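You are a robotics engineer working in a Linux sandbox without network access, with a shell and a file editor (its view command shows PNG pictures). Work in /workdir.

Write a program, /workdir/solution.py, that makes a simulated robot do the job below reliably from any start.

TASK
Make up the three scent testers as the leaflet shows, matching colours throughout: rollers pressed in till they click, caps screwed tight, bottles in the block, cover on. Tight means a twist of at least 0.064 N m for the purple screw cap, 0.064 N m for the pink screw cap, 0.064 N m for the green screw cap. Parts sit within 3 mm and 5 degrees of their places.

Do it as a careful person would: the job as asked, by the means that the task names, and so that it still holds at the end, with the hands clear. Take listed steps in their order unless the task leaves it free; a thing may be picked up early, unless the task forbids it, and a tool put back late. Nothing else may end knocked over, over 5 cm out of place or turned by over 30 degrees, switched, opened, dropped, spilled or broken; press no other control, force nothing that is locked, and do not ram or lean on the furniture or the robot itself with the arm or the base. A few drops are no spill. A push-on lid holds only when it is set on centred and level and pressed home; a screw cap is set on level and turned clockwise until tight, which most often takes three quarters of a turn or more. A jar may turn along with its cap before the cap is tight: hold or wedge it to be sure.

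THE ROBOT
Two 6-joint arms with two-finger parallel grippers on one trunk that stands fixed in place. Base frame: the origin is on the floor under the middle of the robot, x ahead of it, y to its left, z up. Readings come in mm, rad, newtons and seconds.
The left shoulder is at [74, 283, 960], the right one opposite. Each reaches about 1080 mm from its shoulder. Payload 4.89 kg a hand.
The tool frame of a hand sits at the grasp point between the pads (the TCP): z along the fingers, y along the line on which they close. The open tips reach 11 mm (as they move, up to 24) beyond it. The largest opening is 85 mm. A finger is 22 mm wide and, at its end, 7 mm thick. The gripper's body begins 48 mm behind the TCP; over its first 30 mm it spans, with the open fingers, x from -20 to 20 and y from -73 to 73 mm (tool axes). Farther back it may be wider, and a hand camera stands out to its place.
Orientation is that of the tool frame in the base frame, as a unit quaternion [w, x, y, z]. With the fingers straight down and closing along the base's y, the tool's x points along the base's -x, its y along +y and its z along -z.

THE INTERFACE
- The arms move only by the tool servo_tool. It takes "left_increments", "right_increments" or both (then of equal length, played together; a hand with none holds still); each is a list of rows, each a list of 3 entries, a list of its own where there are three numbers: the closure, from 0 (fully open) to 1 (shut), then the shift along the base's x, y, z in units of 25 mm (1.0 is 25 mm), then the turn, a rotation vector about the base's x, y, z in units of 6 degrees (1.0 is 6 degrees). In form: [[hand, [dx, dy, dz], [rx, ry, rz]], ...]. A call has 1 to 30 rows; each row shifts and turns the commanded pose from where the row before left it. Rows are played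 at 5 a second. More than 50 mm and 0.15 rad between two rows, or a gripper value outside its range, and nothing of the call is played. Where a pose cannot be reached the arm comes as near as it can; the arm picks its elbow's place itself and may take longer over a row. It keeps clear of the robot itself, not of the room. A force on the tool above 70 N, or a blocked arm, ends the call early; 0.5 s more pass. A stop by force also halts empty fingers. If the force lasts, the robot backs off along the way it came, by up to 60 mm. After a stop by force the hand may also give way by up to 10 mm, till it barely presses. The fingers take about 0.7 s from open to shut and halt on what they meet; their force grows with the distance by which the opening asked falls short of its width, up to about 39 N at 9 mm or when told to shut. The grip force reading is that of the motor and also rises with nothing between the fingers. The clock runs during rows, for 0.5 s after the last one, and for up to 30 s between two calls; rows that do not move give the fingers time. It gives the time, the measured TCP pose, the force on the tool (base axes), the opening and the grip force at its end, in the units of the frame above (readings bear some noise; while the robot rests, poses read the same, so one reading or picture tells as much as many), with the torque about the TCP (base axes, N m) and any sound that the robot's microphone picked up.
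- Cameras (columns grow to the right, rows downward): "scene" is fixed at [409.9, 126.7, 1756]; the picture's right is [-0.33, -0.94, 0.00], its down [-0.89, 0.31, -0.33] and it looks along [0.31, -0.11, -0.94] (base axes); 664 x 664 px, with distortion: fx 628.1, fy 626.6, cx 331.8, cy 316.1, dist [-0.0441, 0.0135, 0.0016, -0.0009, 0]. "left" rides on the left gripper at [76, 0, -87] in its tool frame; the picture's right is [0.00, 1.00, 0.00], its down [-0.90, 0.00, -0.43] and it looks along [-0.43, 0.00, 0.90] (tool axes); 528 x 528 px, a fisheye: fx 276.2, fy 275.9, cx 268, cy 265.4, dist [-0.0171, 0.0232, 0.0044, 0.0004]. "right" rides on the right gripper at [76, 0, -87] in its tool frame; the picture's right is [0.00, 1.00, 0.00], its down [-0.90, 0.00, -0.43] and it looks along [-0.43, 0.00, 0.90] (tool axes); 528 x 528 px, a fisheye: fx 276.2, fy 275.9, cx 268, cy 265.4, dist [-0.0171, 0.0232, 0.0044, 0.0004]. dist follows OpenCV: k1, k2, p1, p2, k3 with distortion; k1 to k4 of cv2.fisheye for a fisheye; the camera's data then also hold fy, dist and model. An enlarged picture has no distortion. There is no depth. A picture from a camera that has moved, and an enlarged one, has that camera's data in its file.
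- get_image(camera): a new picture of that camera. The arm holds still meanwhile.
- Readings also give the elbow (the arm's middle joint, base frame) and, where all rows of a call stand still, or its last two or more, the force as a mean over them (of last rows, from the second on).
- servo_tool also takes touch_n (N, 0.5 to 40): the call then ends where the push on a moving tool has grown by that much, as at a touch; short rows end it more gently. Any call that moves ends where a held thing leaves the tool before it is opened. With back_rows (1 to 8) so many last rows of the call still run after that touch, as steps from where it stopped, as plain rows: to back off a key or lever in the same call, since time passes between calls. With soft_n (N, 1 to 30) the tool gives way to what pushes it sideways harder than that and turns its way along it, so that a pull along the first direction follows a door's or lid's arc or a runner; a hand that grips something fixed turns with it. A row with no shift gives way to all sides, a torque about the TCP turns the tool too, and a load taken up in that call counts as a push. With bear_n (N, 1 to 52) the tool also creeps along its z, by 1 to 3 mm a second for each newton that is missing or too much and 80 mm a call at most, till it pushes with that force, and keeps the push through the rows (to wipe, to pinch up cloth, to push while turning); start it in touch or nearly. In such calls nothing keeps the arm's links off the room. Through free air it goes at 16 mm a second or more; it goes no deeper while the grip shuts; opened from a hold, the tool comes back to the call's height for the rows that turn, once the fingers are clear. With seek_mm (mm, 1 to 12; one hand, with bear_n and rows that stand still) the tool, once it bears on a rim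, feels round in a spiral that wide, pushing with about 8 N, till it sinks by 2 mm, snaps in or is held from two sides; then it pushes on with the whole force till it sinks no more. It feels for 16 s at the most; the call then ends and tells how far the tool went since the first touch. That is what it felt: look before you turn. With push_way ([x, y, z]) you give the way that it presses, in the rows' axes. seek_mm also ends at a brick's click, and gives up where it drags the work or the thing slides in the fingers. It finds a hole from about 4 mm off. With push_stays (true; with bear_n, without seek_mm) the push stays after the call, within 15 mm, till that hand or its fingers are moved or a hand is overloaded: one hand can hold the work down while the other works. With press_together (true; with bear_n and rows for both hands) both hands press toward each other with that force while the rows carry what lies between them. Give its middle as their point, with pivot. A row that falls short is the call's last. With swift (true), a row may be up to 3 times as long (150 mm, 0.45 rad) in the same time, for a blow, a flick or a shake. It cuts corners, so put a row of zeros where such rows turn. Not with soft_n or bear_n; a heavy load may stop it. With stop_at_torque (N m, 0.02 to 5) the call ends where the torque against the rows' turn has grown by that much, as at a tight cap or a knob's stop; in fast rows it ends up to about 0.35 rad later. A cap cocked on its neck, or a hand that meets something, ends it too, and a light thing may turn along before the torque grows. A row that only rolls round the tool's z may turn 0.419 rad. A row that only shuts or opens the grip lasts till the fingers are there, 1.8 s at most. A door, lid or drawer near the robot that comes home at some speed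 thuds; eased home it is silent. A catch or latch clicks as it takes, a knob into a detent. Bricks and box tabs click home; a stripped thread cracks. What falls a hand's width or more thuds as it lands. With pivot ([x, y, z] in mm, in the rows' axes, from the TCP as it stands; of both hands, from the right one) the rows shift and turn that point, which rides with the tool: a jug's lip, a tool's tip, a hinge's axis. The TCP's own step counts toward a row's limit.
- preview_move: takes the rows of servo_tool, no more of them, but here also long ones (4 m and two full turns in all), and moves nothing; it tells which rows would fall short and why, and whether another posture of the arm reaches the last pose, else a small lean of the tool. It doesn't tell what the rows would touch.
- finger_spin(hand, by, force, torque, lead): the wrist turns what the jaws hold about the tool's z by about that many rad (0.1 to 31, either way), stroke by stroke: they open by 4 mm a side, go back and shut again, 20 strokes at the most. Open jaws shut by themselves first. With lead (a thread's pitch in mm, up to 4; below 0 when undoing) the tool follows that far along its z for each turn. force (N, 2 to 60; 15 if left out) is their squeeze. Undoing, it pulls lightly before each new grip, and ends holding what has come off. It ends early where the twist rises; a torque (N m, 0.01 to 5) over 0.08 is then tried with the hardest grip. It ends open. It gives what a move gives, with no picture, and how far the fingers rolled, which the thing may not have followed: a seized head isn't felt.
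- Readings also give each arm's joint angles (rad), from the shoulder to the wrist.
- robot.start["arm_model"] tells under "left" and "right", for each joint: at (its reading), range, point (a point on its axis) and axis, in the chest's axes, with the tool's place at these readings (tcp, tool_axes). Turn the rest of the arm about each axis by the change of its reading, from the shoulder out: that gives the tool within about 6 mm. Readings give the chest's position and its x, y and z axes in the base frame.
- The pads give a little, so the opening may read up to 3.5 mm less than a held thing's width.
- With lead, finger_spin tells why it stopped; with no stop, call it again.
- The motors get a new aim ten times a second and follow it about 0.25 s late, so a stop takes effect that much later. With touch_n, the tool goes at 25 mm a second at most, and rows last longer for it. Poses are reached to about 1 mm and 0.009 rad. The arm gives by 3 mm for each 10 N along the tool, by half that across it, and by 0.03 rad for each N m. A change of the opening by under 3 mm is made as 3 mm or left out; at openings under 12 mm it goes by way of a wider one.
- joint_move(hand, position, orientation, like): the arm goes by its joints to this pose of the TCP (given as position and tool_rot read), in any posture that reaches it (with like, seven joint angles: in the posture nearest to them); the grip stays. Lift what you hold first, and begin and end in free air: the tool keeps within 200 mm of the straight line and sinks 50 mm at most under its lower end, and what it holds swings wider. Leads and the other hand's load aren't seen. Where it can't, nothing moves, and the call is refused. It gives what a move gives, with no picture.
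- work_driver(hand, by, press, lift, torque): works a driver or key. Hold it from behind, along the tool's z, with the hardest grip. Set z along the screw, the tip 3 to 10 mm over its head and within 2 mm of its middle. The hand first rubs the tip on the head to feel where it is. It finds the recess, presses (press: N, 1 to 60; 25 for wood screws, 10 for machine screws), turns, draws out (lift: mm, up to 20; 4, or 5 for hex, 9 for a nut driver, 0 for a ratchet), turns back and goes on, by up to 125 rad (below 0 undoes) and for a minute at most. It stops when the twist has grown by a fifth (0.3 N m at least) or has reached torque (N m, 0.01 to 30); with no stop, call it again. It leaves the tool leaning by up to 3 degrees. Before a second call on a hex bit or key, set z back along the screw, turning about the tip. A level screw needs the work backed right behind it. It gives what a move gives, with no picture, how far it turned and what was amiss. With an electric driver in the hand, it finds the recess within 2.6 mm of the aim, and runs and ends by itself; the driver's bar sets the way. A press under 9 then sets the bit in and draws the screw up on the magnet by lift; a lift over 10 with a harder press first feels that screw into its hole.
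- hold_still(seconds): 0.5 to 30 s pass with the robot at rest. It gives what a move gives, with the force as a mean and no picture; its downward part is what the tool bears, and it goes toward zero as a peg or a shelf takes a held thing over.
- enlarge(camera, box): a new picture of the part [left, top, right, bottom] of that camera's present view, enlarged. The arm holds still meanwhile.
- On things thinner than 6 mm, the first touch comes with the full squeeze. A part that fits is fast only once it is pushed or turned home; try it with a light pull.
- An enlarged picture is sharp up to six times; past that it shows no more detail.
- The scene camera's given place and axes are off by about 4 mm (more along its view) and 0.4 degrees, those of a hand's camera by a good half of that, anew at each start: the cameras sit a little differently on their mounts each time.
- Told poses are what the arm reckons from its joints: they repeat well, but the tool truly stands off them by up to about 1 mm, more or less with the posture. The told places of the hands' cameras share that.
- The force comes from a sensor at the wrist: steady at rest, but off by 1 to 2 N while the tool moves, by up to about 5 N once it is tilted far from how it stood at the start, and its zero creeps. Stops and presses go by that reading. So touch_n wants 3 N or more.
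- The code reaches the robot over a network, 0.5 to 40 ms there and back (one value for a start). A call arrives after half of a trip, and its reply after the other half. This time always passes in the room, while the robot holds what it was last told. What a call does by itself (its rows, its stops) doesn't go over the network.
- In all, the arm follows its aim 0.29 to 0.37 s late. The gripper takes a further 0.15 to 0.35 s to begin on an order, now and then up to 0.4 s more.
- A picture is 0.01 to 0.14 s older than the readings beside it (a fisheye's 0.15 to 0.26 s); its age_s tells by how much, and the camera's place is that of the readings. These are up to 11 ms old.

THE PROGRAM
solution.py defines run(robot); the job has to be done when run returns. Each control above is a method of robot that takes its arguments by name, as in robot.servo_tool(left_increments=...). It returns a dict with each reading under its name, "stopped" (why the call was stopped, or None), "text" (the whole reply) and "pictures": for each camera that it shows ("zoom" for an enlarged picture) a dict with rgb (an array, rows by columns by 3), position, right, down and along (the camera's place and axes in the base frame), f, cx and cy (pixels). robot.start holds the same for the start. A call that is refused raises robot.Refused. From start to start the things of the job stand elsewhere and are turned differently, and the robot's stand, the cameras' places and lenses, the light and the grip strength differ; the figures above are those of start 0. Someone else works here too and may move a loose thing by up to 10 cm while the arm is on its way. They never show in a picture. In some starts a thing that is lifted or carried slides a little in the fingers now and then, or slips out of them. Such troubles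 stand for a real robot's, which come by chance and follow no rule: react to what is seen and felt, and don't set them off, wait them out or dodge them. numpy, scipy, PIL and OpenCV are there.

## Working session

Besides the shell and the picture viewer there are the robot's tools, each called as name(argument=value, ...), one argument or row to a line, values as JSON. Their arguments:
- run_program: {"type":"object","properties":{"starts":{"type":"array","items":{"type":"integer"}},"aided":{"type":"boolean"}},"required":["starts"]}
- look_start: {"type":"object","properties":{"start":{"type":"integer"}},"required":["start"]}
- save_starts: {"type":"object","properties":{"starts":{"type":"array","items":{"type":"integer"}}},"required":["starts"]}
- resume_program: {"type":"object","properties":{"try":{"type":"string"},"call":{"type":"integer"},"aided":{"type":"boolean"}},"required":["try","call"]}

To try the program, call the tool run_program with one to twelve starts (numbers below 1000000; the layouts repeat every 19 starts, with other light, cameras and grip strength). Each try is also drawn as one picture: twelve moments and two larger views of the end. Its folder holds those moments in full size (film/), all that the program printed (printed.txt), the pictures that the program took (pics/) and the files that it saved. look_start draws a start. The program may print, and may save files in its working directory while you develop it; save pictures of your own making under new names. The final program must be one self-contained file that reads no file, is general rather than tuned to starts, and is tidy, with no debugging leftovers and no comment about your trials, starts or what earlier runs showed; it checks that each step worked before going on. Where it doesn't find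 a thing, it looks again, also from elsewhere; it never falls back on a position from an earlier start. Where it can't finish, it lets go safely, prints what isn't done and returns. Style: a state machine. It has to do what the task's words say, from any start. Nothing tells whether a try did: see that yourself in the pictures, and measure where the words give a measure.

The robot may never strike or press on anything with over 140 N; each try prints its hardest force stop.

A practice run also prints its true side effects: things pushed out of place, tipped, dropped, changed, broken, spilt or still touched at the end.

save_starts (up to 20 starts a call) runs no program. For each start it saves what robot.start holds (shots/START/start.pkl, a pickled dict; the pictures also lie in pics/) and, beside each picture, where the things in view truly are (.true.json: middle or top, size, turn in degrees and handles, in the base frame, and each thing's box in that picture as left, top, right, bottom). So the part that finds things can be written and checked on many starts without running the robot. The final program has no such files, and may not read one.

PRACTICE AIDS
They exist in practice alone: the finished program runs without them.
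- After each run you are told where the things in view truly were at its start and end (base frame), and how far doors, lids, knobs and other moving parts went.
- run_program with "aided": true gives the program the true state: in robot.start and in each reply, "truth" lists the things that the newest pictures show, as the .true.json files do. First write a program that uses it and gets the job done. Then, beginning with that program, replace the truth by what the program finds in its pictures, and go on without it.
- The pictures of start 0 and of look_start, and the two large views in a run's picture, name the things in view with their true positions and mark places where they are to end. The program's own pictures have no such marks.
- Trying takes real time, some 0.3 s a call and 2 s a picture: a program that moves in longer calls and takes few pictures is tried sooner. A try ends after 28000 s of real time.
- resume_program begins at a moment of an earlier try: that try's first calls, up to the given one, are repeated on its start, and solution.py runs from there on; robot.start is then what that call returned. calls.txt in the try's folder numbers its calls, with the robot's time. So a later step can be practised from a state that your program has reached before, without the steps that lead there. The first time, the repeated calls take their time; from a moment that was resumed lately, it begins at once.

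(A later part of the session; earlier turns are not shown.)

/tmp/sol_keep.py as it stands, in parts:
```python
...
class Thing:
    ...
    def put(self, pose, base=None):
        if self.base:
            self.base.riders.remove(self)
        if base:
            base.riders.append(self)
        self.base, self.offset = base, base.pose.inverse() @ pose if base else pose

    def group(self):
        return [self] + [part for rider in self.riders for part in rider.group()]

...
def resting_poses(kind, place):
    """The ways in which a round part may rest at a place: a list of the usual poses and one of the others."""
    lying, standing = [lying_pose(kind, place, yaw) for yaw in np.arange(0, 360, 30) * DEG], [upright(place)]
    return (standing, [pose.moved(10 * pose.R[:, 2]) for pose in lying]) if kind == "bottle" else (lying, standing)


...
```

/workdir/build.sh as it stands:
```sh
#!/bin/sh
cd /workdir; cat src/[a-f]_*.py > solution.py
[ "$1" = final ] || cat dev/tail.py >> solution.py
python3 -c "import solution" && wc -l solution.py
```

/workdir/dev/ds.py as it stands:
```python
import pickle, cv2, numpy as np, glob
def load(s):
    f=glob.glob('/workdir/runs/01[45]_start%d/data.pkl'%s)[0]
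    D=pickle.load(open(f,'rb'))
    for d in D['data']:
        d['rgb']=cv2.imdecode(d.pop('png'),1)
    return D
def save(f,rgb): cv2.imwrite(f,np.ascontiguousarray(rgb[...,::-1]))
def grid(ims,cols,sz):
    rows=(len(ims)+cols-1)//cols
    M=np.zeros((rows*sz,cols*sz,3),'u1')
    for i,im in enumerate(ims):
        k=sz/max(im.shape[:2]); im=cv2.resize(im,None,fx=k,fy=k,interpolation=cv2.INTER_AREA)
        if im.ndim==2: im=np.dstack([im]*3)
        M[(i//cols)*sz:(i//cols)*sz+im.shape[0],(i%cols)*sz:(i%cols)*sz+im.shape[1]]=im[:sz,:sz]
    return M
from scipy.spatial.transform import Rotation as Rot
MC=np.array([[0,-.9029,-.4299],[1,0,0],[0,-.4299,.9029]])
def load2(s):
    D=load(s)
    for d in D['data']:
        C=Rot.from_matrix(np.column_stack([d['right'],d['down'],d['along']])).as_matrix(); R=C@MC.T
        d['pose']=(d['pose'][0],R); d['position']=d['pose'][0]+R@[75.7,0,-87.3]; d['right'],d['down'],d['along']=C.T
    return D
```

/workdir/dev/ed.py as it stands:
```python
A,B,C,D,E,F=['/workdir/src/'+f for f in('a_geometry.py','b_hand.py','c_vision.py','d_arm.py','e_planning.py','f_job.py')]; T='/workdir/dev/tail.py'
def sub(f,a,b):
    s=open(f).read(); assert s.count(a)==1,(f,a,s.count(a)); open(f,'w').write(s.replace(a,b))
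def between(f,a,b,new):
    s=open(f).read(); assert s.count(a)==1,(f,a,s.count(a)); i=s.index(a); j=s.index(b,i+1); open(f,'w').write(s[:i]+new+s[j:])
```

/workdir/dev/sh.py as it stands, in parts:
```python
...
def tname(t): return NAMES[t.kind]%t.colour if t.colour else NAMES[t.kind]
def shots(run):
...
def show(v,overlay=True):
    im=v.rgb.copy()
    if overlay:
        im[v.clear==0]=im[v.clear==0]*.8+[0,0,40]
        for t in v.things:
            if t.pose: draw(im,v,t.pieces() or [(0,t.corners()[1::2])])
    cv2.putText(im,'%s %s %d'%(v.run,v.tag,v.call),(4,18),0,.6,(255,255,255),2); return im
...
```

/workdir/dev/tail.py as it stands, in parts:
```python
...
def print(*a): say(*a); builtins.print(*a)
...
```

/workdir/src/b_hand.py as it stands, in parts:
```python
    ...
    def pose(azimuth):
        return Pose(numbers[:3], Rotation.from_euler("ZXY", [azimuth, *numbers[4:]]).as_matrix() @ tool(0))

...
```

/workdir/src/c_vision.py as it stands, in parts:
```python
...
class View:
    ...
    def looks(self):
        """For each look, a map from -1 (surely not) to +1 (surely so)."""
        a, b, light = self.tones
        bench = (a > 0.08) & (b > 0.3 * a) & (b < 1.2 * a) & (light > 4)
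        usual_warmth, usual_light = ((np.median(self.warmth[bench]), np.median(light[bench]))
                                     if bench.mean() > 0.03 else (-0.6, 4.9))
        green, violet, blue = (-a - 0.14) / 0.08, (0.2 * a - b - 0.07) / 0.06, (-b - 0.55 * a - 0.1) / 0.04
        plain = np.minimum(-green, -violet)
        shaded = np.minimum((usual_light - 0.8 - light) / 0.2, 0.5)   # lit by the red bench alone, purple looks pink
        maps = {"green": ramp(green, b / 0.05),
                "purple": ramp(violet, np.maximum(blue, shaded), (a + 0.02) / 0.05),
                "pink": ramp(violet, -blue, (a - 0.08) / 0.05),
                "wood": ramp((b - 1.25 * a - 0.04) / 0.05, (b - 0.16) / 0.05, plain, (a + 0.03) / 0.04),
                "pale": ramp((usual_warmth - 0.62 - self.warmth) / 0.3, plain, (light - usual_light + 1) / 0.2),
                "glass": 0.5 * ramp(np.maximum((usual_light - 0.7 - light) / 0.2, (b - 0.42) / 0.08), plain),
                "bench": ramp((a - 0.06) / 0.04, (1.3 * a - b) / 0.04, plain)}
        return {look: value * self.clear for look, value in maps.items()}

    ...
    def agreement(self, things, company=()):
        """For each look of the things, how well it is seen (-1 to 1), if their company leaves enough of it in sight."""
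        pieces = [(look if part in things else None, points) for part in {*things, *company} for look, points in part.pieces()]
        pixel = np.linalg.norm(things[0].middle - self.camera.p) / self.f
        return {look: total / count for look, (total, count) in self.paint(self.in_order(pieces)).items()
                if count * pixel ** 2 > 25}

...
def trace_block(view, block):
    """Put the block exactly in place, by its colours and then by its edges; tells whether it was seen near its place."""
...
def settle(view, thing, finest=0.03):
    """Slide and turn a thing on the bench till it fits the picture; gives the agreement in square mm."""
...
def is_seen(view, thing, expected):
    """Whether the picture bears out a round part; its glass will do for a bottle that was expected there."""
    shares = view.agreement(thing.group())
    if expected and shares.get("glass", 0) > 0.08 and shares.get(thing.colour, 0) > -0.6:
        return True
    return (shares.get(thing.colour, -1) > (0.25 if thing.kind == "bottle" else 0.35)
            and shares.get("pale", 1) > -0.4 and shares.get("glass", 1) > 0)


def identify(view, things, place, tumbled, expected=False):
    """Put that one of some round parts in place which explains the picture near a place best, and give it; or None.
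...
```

```bash
cd /workdir && ls runs | tail -20; cat runs/027_start15/log.txt | cut -c1-200 | tail -150; cat dev/sh.py
```

```text
021_start2
021_start7
021_start8
021_start9
022_start5
023_start1
023_start2
023_start5
024_start2
024_start3
024_start4
024_start6
025_start4
026_start10
026_start11
026_start12
026_start7
026_start8
026_start9
027_start15
  21 #12 survey 691.0 [946.  60. 750.]
  30 #19 calibrated [(array([ 0.3, -1.1,  3.2]), array([-0. ,  0.1, -0.1])), (array([ 0.2, -1.9, -1.6]), array([-0.1,  0.1, -0.1]))]
  46 #39 searched; missing []
  46 #39 FETCH purple bottle left 0 26 
  59 #43   hover purple bottle err [-0.4 -0.1  0. ] 0 tilt 0 {'gl': 0.39, 'pu': 0.55} 
  65 #48   grasp 16.3 [-0.3  0.3 -0.6]
  66 #49 INJECT purple bottle (55, 8)
  70 #51    !! ['left hand out of reach, approached as far as the arm can: row 3 (row 3: joint 3 at its end (1 is at the shoulder); short by 4.0 mm and 0.052 rad)'] [831.1, 135.4, 835.1] [1.7, -0.2, 1
  70 #51 Trouble: the left arm fell short
  71 #52    !! ['left hand out of reach, approached as far as the arm can: row 6 (row 6: joint 3 at its end (1 is at the shoulder); short by 5.0 mm and 0.0 rad)'] [828.9, 136.5, 856.1] [1.9, -0.5, 0.0
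  72 #54   lifted err [-0.1  0.3 -0.2] 0 tilt 21 tool [-0.1 -0.3 -0.2] w 16.3 F [ 2.  -0.6 -0.3]
  75 #56   held err [ 0.3 -0.2 -0.1] 0 tilt 0 tool [ 0.3  0.2 -0.1] w 16.3 F [0.2 0.3 0.2]
  79 #59    !! ['touch'] [810.4, 139.9, 819.5] [0.7, 0.1, 0.7]
  79 #59   lowered [-0.3 -0.2 -0.2] F [0.7 0.1 0.7]
  97 #79 searched; missing []
  97 #79 FETCH purple bottle left 15 24 
 110 #83   hover purple bottle err [-0.  -0.2  0. ] 0 tilt 0 {'gl': 0.24, 'pu': -0.01} 
 116 #88   grasp 16.3 [-0.3 -0.6 -0.8]
 118 #90   lifted err [-0.5 -0.5  0.2] 0 tilt 0 tool [-0.6  0.3  0. ] w 16.3 F [ 1.  -0.1 -0.1]
 120 #92   block [795.3  24.2] 172.2 z -0.2 err [ 0.3  0.2 -0.2] 0 1.00
 122 #94   held err [-0.3 -0.5 -0.4] 0 tilt 1 tool [-0.4 -0.1 -0.5] w 16.3 F [ 0.9 -0.1 -0.5]
 127 #97    !! ['touch'] [838.0, 21.3, 829.4] [1.1, 0.0, 0.3]
 127 #97   lowered [-0.2  0.2  0.1] F [1.1 0.  0.3]
 130 #99 FETCH pink bottle left 0 26 
 135 #102   hover pink bottle err [-0.3 -0.2  0. ] 0 tilt 0 {'gl': 0.3, 'pi': 0.87} 
 141 #107   grasp 16.3 [ 0.4 -0.2  0. ]
 143 #109   lifted err [-1.   0.2 -0.2] 0 tilt 0 tool [-1.  -0.3 -0.2] w 16.3 F [ 0.8 -0.5 -0.4]
 146 #111   block [795.1  24.5] 172.2 z -0.4 err [ 0.1 -0.5 -0.4] 0 0.99
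 148 #113   held err [-0.3 -0.3 -0.7] 0 tilt 0 tool [-0.3  0.4 -0.7] w 16.0 F [ 0.8 -0.1 -0.3]
 153 #116    !! ['touch'] [795.3, 24.5, 828.2] [0.4, -0.2, 1.4]
 153 #116   lowered [-0.2  0.2  0.3] F [ 0.4 -0.2  1.4]
 156 #118 FETCH green bottle right 0 26 
 167 #122   hover green bottle err [ 0.6 -0.5  0. ] 0 tilt 0 {'gl': 0.39, 'gr': 0.63} 
 174 #127   grasp 16.3 [-0.5 -0.4 -0.1]
 175 #129   lifted err [1.2 0.1 0.1] 0 tilt 1 tool [1.1 0.3 0.1] w 16.3 F [-0.3  0.1 -1. ]
 177 #131   block [795.8  24.3] 172.2 z 0.4 err [ 0.8 -0.8  0.4] 0 0.96
 179 #133   held err [ 0.8  0.3 -0.3] 0 tilt 1 tool [ 0.8  0.  -0.3] w 16.3 F [ 0.1 -0.1 -0.6]
 184 #136    !! ['touch'] [753.2, 30.3, 828.2] [0.2, -0.2, 0.5]
 184 #136   lowered [-0.4  0.7 -0.4] F [ 0.2 -0.2  0.5]
 187 #138 FETCH pink roller left 78 16 
 199 #142   hover pink roller err [-0.2 -0.   0.2] 1 tilt 94 {'pi': 0.97, 'pa': 0.8} 
 206 #147   grasp 14.5 [-0.5  0.6 -0.2]
 207 #149   lifted err [-0.5 -0.1 -0.8] -0 tilt 94 tool [ 0.2  0.  -0.9] w 14.5 F [ 1.3 -0.2  0.1]
 218 #152   block [794.1  25. ] 172.1 z -0.2 err [ 0.1 -0.1 -0.2] 0 0.94
 221 #154   held err [ 0.2 -0.2 -0.1] 0 tilt 2 tool [ 0.1  0.2 -0.2] w 14.5 F [ 1.6 -0.1 -1.7]
 225 #157    !! ['touch'] [795.2, 45.2, 832.0] [0.3, 0.3, 0.3]
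 225 #157   lowered [ 0.5 -0.2  0.1] F [0.3 0.3 0.3]
 236 #163   block [793.8  24.9] 172.0 z 0.1 err [-0.2 -0.1  0.1] 0 0.87
 241 #167    !! ['touch'] [794.5, 24.7, 856.2] [0.2, 0.6, 1.4]
 243 #168    !! ['heard: snap'] [795.7, 24.3, 854.3] [-1.2, 1.9, 30.2]
 243 #168    bore 30 z 854.3 [-1.2  1.9 30.2] -0.01
 245 #170 PRESSED pink roller
 245 #170 FETCH purple roller right 78 25 
 256 #174   hover purple roller err [0.5 0.4 0.2] -1 tilt 94 {'pu': 0.92, 'pa': 0.72} 
 262 #179   grasp 14.8 [-0.2  0.   0.1]
 263 #181   lifted err [0.1 0.6 0.3] -9 tilt 94 tool [ 0.7 -0.1  0.1] w 14.8 F [ 0.3 -0.1 -1.1]
 272 #184   block [794.6  24.3] 172.1 z -0.0 err [ 0.6 -0.7 -0. ] 0 0.97
 274 #186   held err [ 0.9 -1.7  0.1] 0 tilt 1 tool [ 0.3 -0.6  1.8] w 13.6 F [ 0.6  0.8 -2. ]
 278 #189    !! ['touch'] [840.1, -2.6, 832.1] [1.4, 0.5, 0.3]
 278 #189   lowered [ 0.2 -0.5 -0.2] F [1.4 0.5 0.3]
 292 #195   block [793.6  24.9] 172.0 z 0.2 err [-0.4 -0.1  0.2] 0 0.83
 296 #198    !! ['touch'] [835.6, 19.3, 856.5] [0.6, 0.1, 0.5]
 298 #199    !! ['heard: snap'] [836.6, 18.2, 854.2] [-1.3, 1.2, 30.3]
 298 #199    bore 30 z 854.2 [-1.3  1.2 30.3] -0.01
 301 #201 PRESSED purple roller
 301 #201 FETCH green roller left 78 25 
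 305 #204   hover green roller err [-0.3 -0.1  0.2] -0 tilt 94 {'gr': 0.53, 'pa': 0.82} 
 311 #209   grasp 14.5 [ 0.1 -0.5  0.3]
 313 #210 INJECT green roller (None, 60)
 317 #214 Trouble: injected drop
 322 #217    ** truth moved green roller [845.0, -137.0, 757.0] -> [858.0, -155.0, 762.0] -56.0 0
 382 #259 searched; missing []
 382 #259        purple cap err [ 0.8 -0.1  0.5] 180 tilt 90
 382 #259        pink cap err [-0.4 -0.3  0.5] -179 tilt 90
 382 #259 FETCH pink cap right 112 33 to rest [789.4 -77.8 761.5]
 390 #262   hover pink cap err [-0.4  0.3  0.5] 180 tilt 90 {'pi': 0.99} None
 396 #267   grasp 22.8 [-0.3 -0.9  0.2]
 397 #268 INJECT pink cap (None, 25)
 402 #272 Trouble: injected drop
 474 #318 searched; missing []
 474 #318        pink cap err [ 0.8 -0.3 -0.5] 90 tilt 90
 474 #318 FETCH green roller right 0 24 
 480 #321   hover green roller err [ 0.5  1.1 -0.3] 0 tilt 0 {'gr': -0.01} 
 480 #321 Trouble: the green roller is not where it was
 551 #370 searched; missing []
 551 #370        pink cap err [ 0.9  0.2 -0.5] 90 tilt 90
 551 #370 FETCH green roller right 0 23 
 556 #373   hover green roller err [ 0.7  1.8 -0.3] 0 tilt 0 {'gr': -0.09} 
 556 #373 Trouble: the green roller is not where it was
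 627 #419 searched; missing []
 627 #419        pink cap err [ 0.5  0.1 -0.5] 90 tilt 90
 627 #419 FETCH green roller right 0 23 
 633 #422   hover green roller err [ 0.6  1.6 -0.3] 0 tilt 0 {'gr': -0.11} 
 633 #422 Trouble: the green roller is not where it was
 704 #472 searched; missing []
 704 #472        pink cap err [ 0.8 -0.  -0.5] 90 tilt 90
 704 #472 FETCH green roller right 0 24 
 709 #475   hover green roller err [ 0.8  1.3 -0.3] 0 tilt 0 {'gr': 0.03} 
 709 #475 Trouble: the green roller is not where it was
 780 #525 searched; missing []
 780 #525        pink cap err [ 0.8  0.1 -0.5] 89 tilt 90
 780 #525 FETCH green roller right 0 23 
 786 #528   hover green roller err [ 0.7  1.3 -0.3] 0 tilt 0 {'gr': -0.01} 
 786 #528 Trouble: the green roller is not where it was
 856 #574 searched; missing []
 856 #574        pink cap err [ 0.9  0.1 -0.5] 89 tilt 90
 856 #574 FETCH green roller right 0 23 
 862 #577   hover green roller err [ 0.6  1.9 -0.3] 0 tilt 0 {'gr': -0.1} 
 862 #577 Trouble: the green roller is not where it was
 933 #628 searched; missing []
 933 #628        purple cap err [0.7 0.4 0.5] 180 tilt 90
 933 #628        pink cap err [ 0.9  0.  -0.5] 91 tilt 90
 933 #628 FETCH green roller right 0 23 
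 939 #631   hover green roller err [ 0.4  1.4 -0.3] 0 tilt 0 {'gr': -0.08} 
 939 #631 Trouble: the green roller is not where it was
1010 #680 searched; missing []
1010 #680        cover err [-2.   2.9  0. ] 0 tilt 0
1010 #680        pink cap err [ 0.7  0.  -0.5] 90 tilt 90
1010 #680 FETCH green roller right 0 23 
1015 #683   hover green roller err [ 0.6  1.5 -0.3] 0 tilt 0 {'gr': -0.03} 
1015 #683 Trouble: the green roller is not where it was
1086 #730 searched; missing []
1086 #730        pink cap err [ 0.9  0.1 -0.5] 89 tilt 90
1086 #730 FETCH green roller right 0 24 
1092 #733   hover green roller err [ 0.7  1.6 -0.3] 0 tilt 0 {'gr': -0.05} 
1092 #733 Trouble: the green roller is not where it was
1096 #734 Not done: cover, purple bottle, pink bottle, green bottle, green roller, purple cap, pink cap, green cap
1096 #734 cpu 53 12
import sys,pickle,glob; sys.path.insert(0,'/workdir/dev')
from ds import save,grid
exec(''.join(open('/workdir/src/'+f).read() for f in('a_geometry.py','b_hand.py','c_vision.py','d_arm.py','e_planning.py')))
np.set_printoptions(precision=1,suppress=True,linewidth=200)
NAMES={'bottle':'%s tester bottle','cap':'%s screw cap','roller':'%s roller','block':'tester block','cover':'clear cover','rack':'roller rack'}
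def tname(t): return NAMES[t.kind]%t.colour if t.colour else NAMES[t.kind]
def shots(run):
    out=[]
    for d in pickle.load(open(glob.glob('/workdir/runs/%s*/shots.pkl'%run)[0],'rb')):
        v=View(dict(rgb=cv2.imdecode(d['png'],1),f=d['f'],cx=d['centre'][0],cy=d['centre'][1]),Pose(*d['camera']))
        v.clear=np.unpackbits(d['clear'])[:v.clear.size].reshape(v.clear.shape); T={}
        for k,c,p,b in d['things']:
            t=Thing(k,c); T[str(t)]=t; t.put(p and Pose(*p),T.get(b))
        v.things=list(T.values()); v.tag=d['tag']; v.call=d['call']; v.truth=d['truth']; v.hand=Pose(*d['hand'][:2]); v.width=d['hand'][2]; v.run=run; out.append(v)
    return out
def draw(im,v,pieces,col=(0,255,255)):
    for look,P in pieces: cv2.polylines(im,[cv2.convexHull(np.int32(v.project(P)*16))],True,col,1,cv2.LINE_AA,4)
def show(v,overlay=True):
    im=v.rgb.copy()
    if overlay:
        im[v.clear==0]=im[v.clear==0]*.8+[0,0,40]
        for t in v.things:
            if t.pose: draw(im,v,t.pieces() or [(0,t.corners()[1::2])])
    cv2.putText(im,'%s %s %d'%(v.run,v.tag,v.call),(4,18),0,.6,(255,255,255),2); return im
if __name__=='__main__':
    S=[v for v in shots(sys.argv[1]) if v.call in eval(sys.argv[2])]
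    save('/tmp/a.png',grid([show(v,len(sys.argv)<6) for v in S],int(sys.argv[3]),int(sys.argv[4])))
```

```bash
cd /workdir && python3 dev/sh.py 027_start15 "(321,373)" 2 500 && cp /tmp/a.png /tmp/b.png && python3 dev/sh.py 027_start15 "(321,373)" 2 500 x && python3 -c "
import cv2,numpy as np
cv2.imwrite('/tmp/a.png',np.vstack([cv2.imread('/tmp/b.png'),cv2.imread('/tmp/a.png')]))"
```

```text
(no output)
```

View /tmp/a.png

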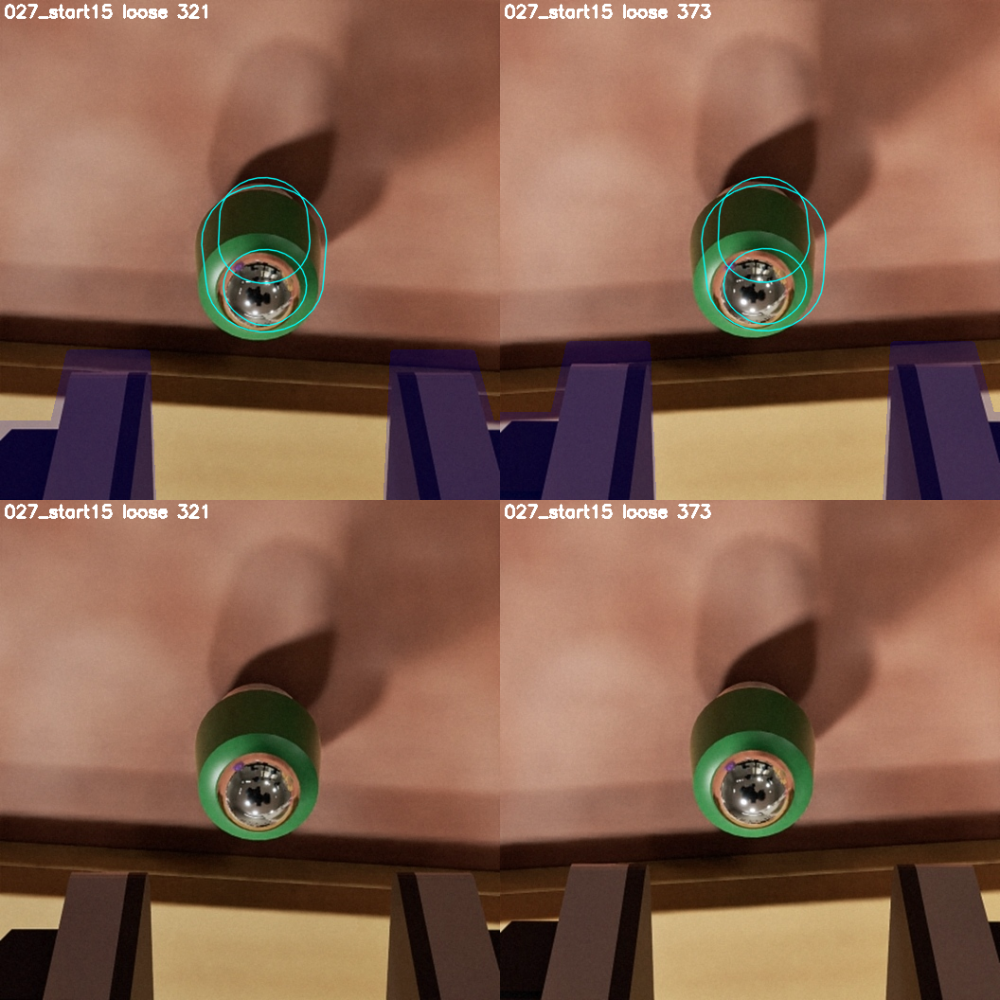

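```bash
cd /workdir && cat > /tmp/t1.py <<'E'
import sys; sys.path.insert(0,'/workdir/dev')
from sh import *
np.set_printoptions(precision=2)
v=[v for v in shots('027_start15') if v.call==321][0]
print(v.rgb.shape)
k=v.rgb.shape[0]/500
a,b,l=v.tones
for name,(x,y) in dict(side=(255,205),side2=(215,240),side3=(300,220),ring=(255,240),ringL=(210,300),shadow=(290,160),bench=(100,100),shadow2=(340,220),sh3=(260,100),edge=(150,320)).items():
    x,y=int(x*k),int(y*k); print(name,v.rgb[y,x],np.array([a[y,x],b[y,x],l[y,x],v.looks['green'][y,x]]))
t=v.things[0]
print(t.pose.p, v.agreement([t]))
for r in resting_poses('roller',t.middle)[1]:
    t.put(r); print(settle(v,t,0.12),t.middle,v.agreement([t]))
E
python3 /tmp/t1.py
```

```text
(528, 528, 3)
side [33 36 14] [-0.09  0.66  3.53 -0.61]
side2 [46 47 21] [-0.03  0.57  3.83 -1.  ]
side3 [34 38 13] [-0.12  0.75  3.53 -0.19]
ring [32 78 36] [-0.78  0.62  3.99  1.  ]
ringL [ 80 145  89] [-0.58  0.42  4.68  1.  ]
shadow [56 28 17] [ 0.55  0.32  3.67 -1.  ]
bench [173 123 101] [ 0.3   0.14  4.92 -1.  ]
shadow2 [97 56 41] [ 0.46  0.21  4.28 -1.  ]
sh3 [160 112  94] [ 0.32  0.12  4.84 -1.  ]
edge [124  83  68] [ 0.34  0.14  4.57 -1.  ]
[ 858.45 -153.93  750.  ] {'green': np.float64(-0.016540519088609495)}
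30.70904433792584 [ 859.58 -154.68  761.7 ] {'green': np.float64(0.26396873756196165)}
```

```bash
cd /workdir && cat > /tmp/t2.py <<'E'
import sys; sys.path.insert(0,'/workdir/dev')
from sh import *
import os
runs=[r for r in sorted(os.listdir('/workdir/runs')) if int(r[:3])>=21 and os.path.exists('/workdir/runs/%s/shots.pkl'%r)]
E=[];B=[]
for r in runs:
    for v in shots(r):
        t=v.things[0]
        if v.tag=='loose' and t.colour=='green' and tname(t) in v.truth and t.pose and not t.riders:
            T=v.truth[tname(t)]
            if np.linalg.norm(t.middle-T['centre'])>8: continue
            ok=identify(v,[t],t.middle,t.lying==(t.kind=='bottle'),True)
            E.append((t.kind,bool(ok),np.linalg.norm((t.middle-T['centre'])[:2]),v.agreement([t]).get('green',-1)))
        if v.tag=='block' and 'tester block' in v.truth and v.call%3==0:
            ok=trace_block(v,t); B.append((ok,np.linalg.norm((t.middle-v.truth['tester block']['centre'])[:2])))
for k in('bottle','roller','cap'):
    e=np.array([x[1:] for x in E if x[0]==k]); print(k,len(e),'ok %.2f err mean %.2f max %.2f share mean %.2f min %.2f'%(e[:,0].mean(),e[:,1].mean(),e[:,1].max(),e[:,2].mean(),e[:,2].min()))
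B=np.array(B); print('block',len(B),B[:,0].mean(),'%.2f %.2f'%(B[:,1].mean(),B[:,1].max()))
E
OMP_NUM_THREADS=1 python3 /tmp/t2.py
python3 - <<'E'
exec(open('/workdir/dev/ed.py').read())
sub(C,'''        green, violet, blue = (-a - 0.14) / 0.08, (0.2 * a - b - 0.07) / 0.06, (-b - 0.55 * a - 0.1) / 0.04
        plain = np.minimum(-green, -violet)
        shaded = np.minimum((usual_light - 0.8 - light) / 0.2, 0.5)   # lit by the red bench alone, purple looks pink
''','''        shaded = np.minimum((usual_light - 0.8 - light) / 0.2, 0.5)   # lit by the red bench alone, colours look redder
        green = (0.8 * np.maximum(shaded, 0) * np.clip(b - 0.2, 0, 0.5) - a - 0.14) / 0.08
        violet, blue = (0.2 * a - b - 0.07) / 0.06, (-b - 0.55 * a - 0.1) / 0.04
        plain = np.minimum(-green, -violet)
''')
sub(C,'''    return (shares.get(thing.colour, -1) > (0.25 if thing.kind == "bottle" else 0.35)
''','''    return (shares.get(thing.colour, -1) > (0 if expected else 0.25 if thing.kind == "bottle" else 0.35)
''')
E
OMP_NUM_THREADS=1 python3 /tmp/t2.py
```

```text
bottle 17 ok 1.00 err mean 0.74 max 2.11 share mean 0.36 min -1.00
roller 28 ok 0.68 err mean 0.98 max 2.00 share mean 0.52 min -0.11
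cap 16 ok 1.00 err mean 0.90 max 1.74 share mean 0.85 min 0.60
block 96 0.8958333333333334 0.83 2.31
bottle 17 ok 1.00 err mean 0.73 max 2.02 share mean 0.44 min -1.00
roller 28 ok 1.00 err mean 0.88 max 1.47 share mean 0.75 min 0.56
cap 16 ok 1.00 err mean 0.92 max 1.60 share mean 0.92 min 0.87
block 96 0.8958333333333334 0.83 2.31
```

```bash
cd /workdir && cat > /tmp/t3.py <<'E'
import sys; sys.path.insert(0,'/workdir/dev')
from sh import *
import os
runs=[r for r in sorted(os.listdir('/workdir/runs')) if int(r[:3])>=21 and os.path.exists('/workdir/runs/%s/shots.pkl'%r)]
ims=[]
for r in runs:
    for v in shots(r):
        t=v.things[0]
        if v.tag=='block' and 'tester block' in v.truth and v.call%3==0:
            im=show(v)
            s0={k:round(float(x),2) for k,x in v.agreement(t.group()).items()}
            ok=trace_block(v,t)
            if not ok: print(r,v.call,s0,t.middle-v.truth['tester block']['centre']); ims.append(im)
save('/tmp/a.png',grid(ims[:12],4,330))
E
OMP_NUM_THREADS=1 python3 /tmp/t3.py
```

```text
023_start1 270 {'green': 0.67} [ 0.1 -0.9  0. ]
024_start3 189 {'green': 0.88} [-0.  -0.7  0.4]
024_start6 249 {'purple': 0.68} [-0.7 -0.1  0.9]
024_start6 333 {'pink': 0.71} [-0.8 -0.1  0.7]
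026_start10 309 {'purple': 0.7} [-0.4 -0.3  0.1]
026_start12 165 {'green': 0.61} [-0.3 -0.7  0.5]
026_start12 273 {'green': 0.68} [-0.1 -0.3  0.2]
026_start8 138 {'purple': 0.46, 'pink': 0.27} [ 0.4 -0.   0.5]
026_start8 288 {'purple': 0.71} [ 0.6 -0.4 -0.2]
026_start9 405 {'purple': 0.71} [-0.4 -0.3 -0. ]
```

View /tmp/a.png

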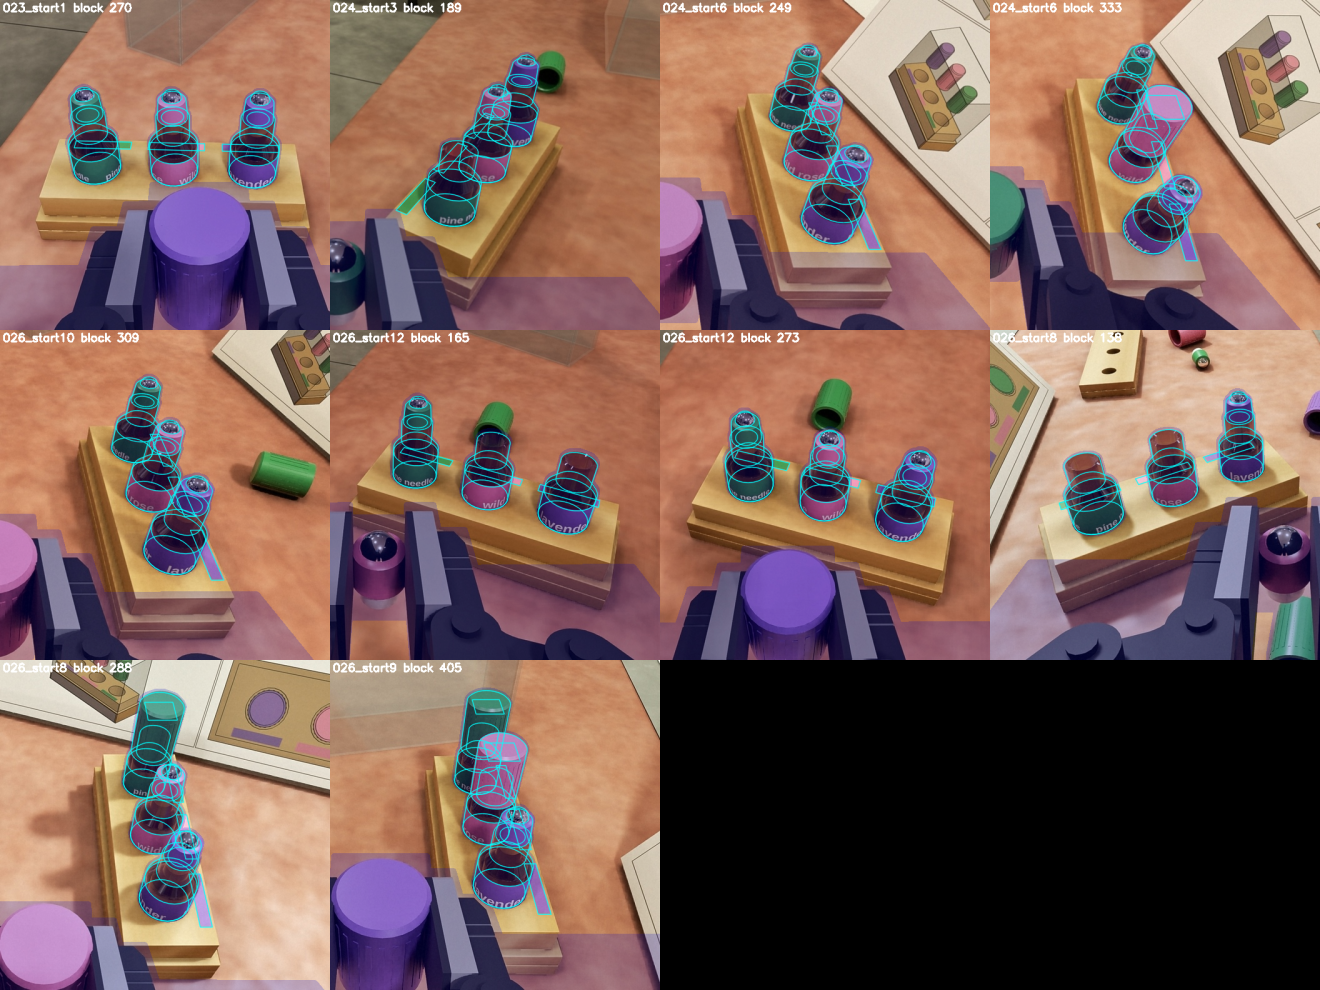

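```bash
cd /workdir && ./build.sh && OMP_NUM_THREADS=1 python3 dev/m1.py "range(0,19,4)" 2>&1 | tail -8
```

```text
1736 solution.py
0 10s 1970  
4 13s 2146 RELAY-block:r12(23) RELAY-grC:r72(45) RELAY-piR:r106(30) 
8 8s 1728  
12 11s 2009 RELAY-rack:r0(25) RELAY-puR:r-94(46) RELAY-puC:r-90(42) 
16 11s 2056 RELAY-piR:r94(45) RELAY-puC:l90(39) 
```

run_program(
  starts=[13,14,16,17,18,0],
  aided=true,
)

```text
start 13: the program ran to its end; ended at 874 s after 526 calls; force stops 0; side effects: none; picture: runs/028_start13/film.png
truly, at the start (base frame, mm): tester block middle [805.0, 137.0, 765.0], turned -80.0 degrees; purple tester bottle middle [696.0, 129.0, 779.0], turned -33.0 degrees; pink tester bottle middle [737.0, 248.0, 779.0], turned 55.0 degrees; green tester bottle middle [670.0, 260.0, 779.0], turned 5.0 degrees; clear cover middle [801.0, 363.0, 789.0], turned -51.0 degrees; purple roller middle [723.0, 62.0, 757.0], turned -174.0 degrees; purple screw cap middle [736.0, 13.0, 761.0], turned -6.0 degrees; pink roller middle [738.0, 113.0, 757.0], turned -100.0 degrees; pink screw cap middle [873.0, -205.0, 761.0], turned 121.0 degrees; green roller middle [780.0, -164.0, 757.0], turned 5.0 degrees; green screw cap middle [746.0, -269.0, 761.0], turned -67.0 degrees
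truly, at the end (base frame, mm): tester block middle [807.0, 136.0, 765.0], turned -80.0 degrees; purple tester bottle middle [800.0, 178.0, 787.0], turned -154.0 degrees; pink tester bottle middle [806.0, 136.0, 787.0], turned -105.0 degrees; green tester bottle middle [814.0, 95.0, 787.0], turned -140.0 degrees; clear cover middle [808.0, 136.0, 805.0], turned -80.0 degrees; purple roller middle [800.0, 178.0, 820.0], turned -32.0 degrees; purple screw cap middle [800.0, 178.0, 820.0], turned -177.0 degrees; pink screw cap middle [806.0, 136.0, 820.0], turned -30.0 degrees; green roller middle [814.0, 95.0, 820.0], turned 136.0 degrees; green screw cap middle [814.0, 95.0, 820.0], turned -18.0 degrees
truly, parts that move: spray button slides from 0 (shut) to 4 (open) mm: -0 at the start, -0 to -0 on the way, -0 at the end
Trouble: the purple roller is not where it was
The three testers are made up.

start 14: the program ran to its end; ended at 1002 s after 594 calls; force stops 0; side effects: none; picture: runs/028_start14/film.png
truly, at the start (base frame, mm): tester block middle [824.0, -66.0, 765.0], turned 108.0 degrees; purple tester bottle middle [733.0, 116.0, 779.0], turned 173.0 degrees; pink tester bottle middle [842.0, 261.0, 779.0], turned 64.0 degrees; green tester bottle middle [740.0, 260.0, 779.0], turned 143.0 degrees; clear cover middle [825.0, 120.0, 789.0], turned -123.0 degrees; purple roller middle [691.0, -176.0, 757.0], turned 95.0 degrees; purple screw cap middle [770.0, -275.0, 761.0], turned 47.0 degrees; pink roller middle [702.0, -108.0, 757.0], turned 14.0 degrees; pink screw cap middle [734.0, -439.0, 761.0], turned 179.0 degrees; green roller middle [680.0, -303.0, 757.0], turned 87.0 degrees; green screw cap middle [731.0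, -359.0, 761.0], turned -57.0 degrees; roller rack middle [850.0, -290.0, 756.0], turned -90.0 degrees
truly, at the end (base frame, mm): tester block middle [827.0, -69.0, 765.0], turned 107.0 degrees; purple tester bottle middle [839.0, -108.0, 787.0], turned 26.0 degrees; pink tester bottle middle [826.0, -69.0, 787.0], turned 11.0 degrees; green tester bottle middle [815.0, -29.0, 787.0], turned 100.0 degrees; clear cover middle [828.0, -69.0, 805.0], turned -73.0 degrees; purple roller middle [839.0, -108.0, 820.0], turned 151.0 degrees; purple screw cap middle [839.0, -108.0, 820.0], turned -18.0 degrees; pink roller middle [826.0, -69.0, 820.0], turned -162.0 degrees; pink screw cap middle [826.0, -69.0, 820.0], turned -14.0 degrees; green roller middle [815.0, -29.0, 820.0], turned 153.0 degrees; green screw cap middle [815.0, -29.0, 820.0], turned -20.0 degrees
Trouble: the green bottle slipped out of the fingers
Trouble: the green bottle is not where it was
Trouble: the left arm fell short
The three testers are made up.

start 16: the program ran to its end; ended at 968 s after 633 calls; force stops 0; side effects: none; picture: runs/028_start16/film.png
truly, at the start (base frame, mm): tester block middle [695.0, 33.0, 765.0], turned 39.0 degrees; purple tester bottle middle [630.0, 136.0, 779.0], turned 150.0 degrees; pink tester bottle middle [668.0, 255.0, 779.0], turned 80.0 degrees; green tester bottle middle [587.0, -13.0, 779.0], turned 172.0 degrees; clear cover middle [697.0, 365.0, 789.0], turned -98.0 degrees; purple roller middle [599.0, -67.0, 757.0], turned 143.0 degrees; purple screw cap middle [736.0, 173.0, 761.0], turned -126.0 degrees; pink roller middle [801.0, -185.0, 757.0], turned 21.0 degrees; pink screw cap middle [640.0, -135.0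, 761.0], turned -32.0 degrees; green roller middle [589.0, -165.0, 757.0], turned -137.0 degrees; green screw cap middle [700.0, -244.0, 761.0], turned 82.0 degrees; roller rack middle [750.0, -140.0, 756.0], turned -90.0 degrees; leaflet middle [884.0, 60.0, 870.0], turned -90.0 degrees; record card middle [948.0, 314.0, 751.0], turned -88.0 degrees
truly, at the end (base frame, mm): tester block middle [696.0, 34.0, 765.0], turned 39.0 degrees; purple tester bottle middle [663.0, 8.0, 787.0], turned 141.0 degrees; pink tester bottle middle [696.0, 34.0, 787.0], turned 135.0 degrees; green tester bottle middle [728.0, 60.0, 787.0], turned 171.0 degrees; clear cover middle [661.0, 395.0, 789.0], turned -96.0 degrees; purple roller middle [663.0, 8.0, 820.0], turned -52.0 degrees; purple screw cap middle [736.0, 173.0, 761.0], turned -126.0 degrees; pink roller middle [696.0, 34.0, 820.0], turned -31.0 degrees; pink screw cap middle [602.0, -209.0, 765.0], turned -134.0 degrees; green roller middle [728.0, 60.0, 820.0], turned -85.0 degrees; green screw cap middle [700.0, -244.0, 761.0], turned 82.0 degrees
truly, parts that move: spray button slides from 0 (shut) to 4 (open) mm: -0 at the start, -0 to -0 on the way, -0 at the end
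Trouble: not found: purple bottle
Trouble: the pink cap slipped out of the fingers
Trouble: the pink cap did not come to stand at its place
Trouble: the left arm finds no way
Trouble: the pink cap did not come to stand at its place
Trouble: the pink cap did not come to stand at its place
Trouble: the pink cap did not come to stand at its place
Not done: cover, purple bottle, pink bottle, green bottle, purple cap, pink cap, green cap

start 17: the program ran to its end; ended at 524 s after 335 calls; force stops 0; side effects: none; picture: runs/028_start17/film.png
truly, at the start (base frame, mm): tester block middle [800.0, -72.0, 765.0], turned -94.0 degrees; purple tester bottle middle [660.0, 1.0, 779.0], turned -19.0 degrees; pink tester bottle middle [647.0, 292.0, 779.0], turned 155.0 degrees; green tester bottle middle [744.0, -232.0, 779.0], turned -5.0 degrees; clear cover middle [801.0, 259.0, 789.0], turned -121.0 degrees; purple roller middle [712.0, -103.0, 757.0], turned -25.0 degrees; purple screw cap middle [701.0, -388.0, 761.0], turned 52.0 degrees; pink roller middle [718.0, 13.0, 757.0], turned -89.0 degrees; pink screw cap middle [658.0, -150.0, 761.0], turned 141.0 degrees; green roller middle [752.0, -395.0, 757.0], turned -30.0 degrees; green screw cap middle [738.0, -183.0, 761.0], turned 5.0 degrees; roller rack middle [800.0, -240.0, 756.0], turned -90.0 degrees
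truly, at the end (base frame, mm): tester block middle [801.0, -73.0, 765.0], turned -95.0 degrees; purple tester bottle middle [804.0, -30.0, 787.0], turned -9.0 degrees; pink tester bottle middle [801.0, -73.0, 787.0], turned 110.0 degrees; green tester bottle middle [798.0, -115.0, 787.0], turned 5.0 degrees; clear cover middle [801.0, 259.0, 789.0], turned -121.0 degrees; purple roller middle [804.0, -30.0, 820.0], turned -90.0 degrees; purple screw cap middle [701.0, -388.0, 761.0], turned 52.0 degrees; pink roller middle [853.0, -55.0, 757.0], turned -152.0 degrees; pink screw cap middle [658.0, -150.0, 761.0], turned 141.0 degrees; green roller middle [798.0, -115.0, 820.0], turned -86.0 degrees; green screw cap middle [738.0, -183.0, 761.0], turned 5.0 degrees
truly, parts that move: spray button slides from 0 (shut) to 4 (open) mm: -0 at the start, -0 to -0 on the way, -0 at the end
Trouble: the pink roller is not on its seat
Trouble: there is no way to handle the pink roller
Trouble: there is no way to handle the pink roller
Trouble: there is no way to handle the pink roller
Trouble: there is no way to handle the pink roller
Trouble: there is no way to handle the pink roller
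Trouble: there is no way to handle the pink roller
Not done: cover, purple bottle, pink bottle, green bottle, pink roller, purple cap, pink cap, green cap

start 18: the program ran to its end; ended at 905 s after 519 calls; force stops 0; side effects: none; picture: runs/028_start18/film.png
truly, at the start (base frame, mm): tester block middle [728.0, 83.0, 765.0], turned -56.0 degrees; purple tester bottle middle [743.0, 198.0, 779.0], turned 34.0 degrees; pink tester bottle middle [776.0, 268.0, 779.0], turned 69.0 degrees; green tester bottle middle [835.0, 95.0, 779.0], turned 100.0 degrees; clear cover middle [845.0, 217.0, 789.0], turned -91.0 degrees; purple roller middle [832.0, -1.0, 757.0], turned 74.0 degrees; purple screw cap middle [724.0, -208.0, 761.0], turned 132.0 degrees; pink roller middle [696.0, -74.0, 757.0], turned 97.0 degrees; pink screw cap middle [740.0, -68.0, 761.0], turned -57.0 degrees; green roller middle [833.0, -240.0, 757.0], turned 41.0 degrees; green screw cap middle [789.0, -293.0, 761.0], turned 149.0 degrees
truly, at the end (base frame, mm): tester block middle [731.0, 80.0, 765.0], turned -56.0 degrees; purple tester bottle middle [708.0, 115.0, 787.0], turned -83.0 degrees; pink tester bottle middle [730.0, 80.0, 787.0], turned -69.0 degrees; green tester bottle middle [754.0, 46.0, 787.0], turned 15.0 degrees; clear cover middle [732.0, 80.0, 805.0], turned -57.0 degrees; purple roller middle [708.0, 115.0, 820.0], turned -32.0 degrees; purple screw cap middle [708.0, 115.0, 820.0], turned -125.0 degrees; pink roller middle [730.0, 80.0, 820.0], turned 85.0 degrees; pink screw cap middle [730.0, 80.0, 820.0], turned -177.0 degrees; green roller middle [754.0, 46.0, 820.0], turned 164.0 degrees; green screw cap middle [754.0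, 46.0, 820.0], turned -7.0 degrees
truly, parts that move: spray button slides from 0 (shut) to 4 (open) mm: -0 at the start, -0 to -0 on the way, -0 at the end
The three testers are made up.

start 0: the program ran to its end; ended at 842 s after 484 calls; force stops 0; side effects: none; picture: runs/028_start0/film.png
truly, at the start (base frame, mm): tester block middle [768.0, 46.0, 765.0], turned 59.0 degrees; purple tester bottle middle [671.0, 389.0, 779.0], turned -87.0 degrees; pink tester bottle middle [785.0, 154.0, 779.0], turned -106.0 degrees; green tester bottle middle [658.0, 206.0, 779.0], turned -92.0 degrees; clear cover middle [801.0, 406.0, 789.0], turned 117.0 degrees; purple roller middle [729.0, -212.0, 757.0], turned -8.0 degrees; purple screw cap middle [666.0, -214.0, 761.0], turned 5.0 degrees; pink roller middle [658.0, -169.0, 757.0], turned 93.0 degrees; pink screw cap middle [718.0, -128.0, 761.0], turned 33.0 degrees; green roller middle [693.0, -73.0, 757.0], turned -172.0 degrees; green screw cap middle [717.0, 219.0, 761.0], turned 112.0 degrees; roller rack middle [800.0, -140.0, 756.0], turned -90.0 degrees
truly, at the end (base frame, mm): tester block middle [769.0, 46.0, 765.0], turned 60.0 degrees; purple tester bottle middle [748.0, 9.0, 787.0], turned 117.0 degrees; pink tester bottle middle [769.0, 46.0, 787.0], turned 137.0 degrees; green tester bottle middle [790.0, 83.0, 787.0], turned 122.0 degrees; clear cover middle [769.0, 45.0, 805.0], turned -121.0 degrees; purple roller middle [748.0, 9.0, 820.0], turned 167.0 degrees; purple screw cap middle [748.0, 9.0, 820.0], turned -21.0 degrees; pink roller middle [769.0, 46.0, 820.0], turned 151.0 degrees; pink screw cap middle [769.0, 46.0, 820.0], turned -78.0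 degrees; green roller middle [790.0, 83.0, 820.0], turned -39.0 degrees; green screw cap middle [790.0, 83.0, 820.0], turned 133.0 degrees
truly, parts that move: spray button slides from 0 (shut) to 4 (open) mm: -0 at the start, -0 to -0 on the way, -0 at the end
The three testers are made up.
```

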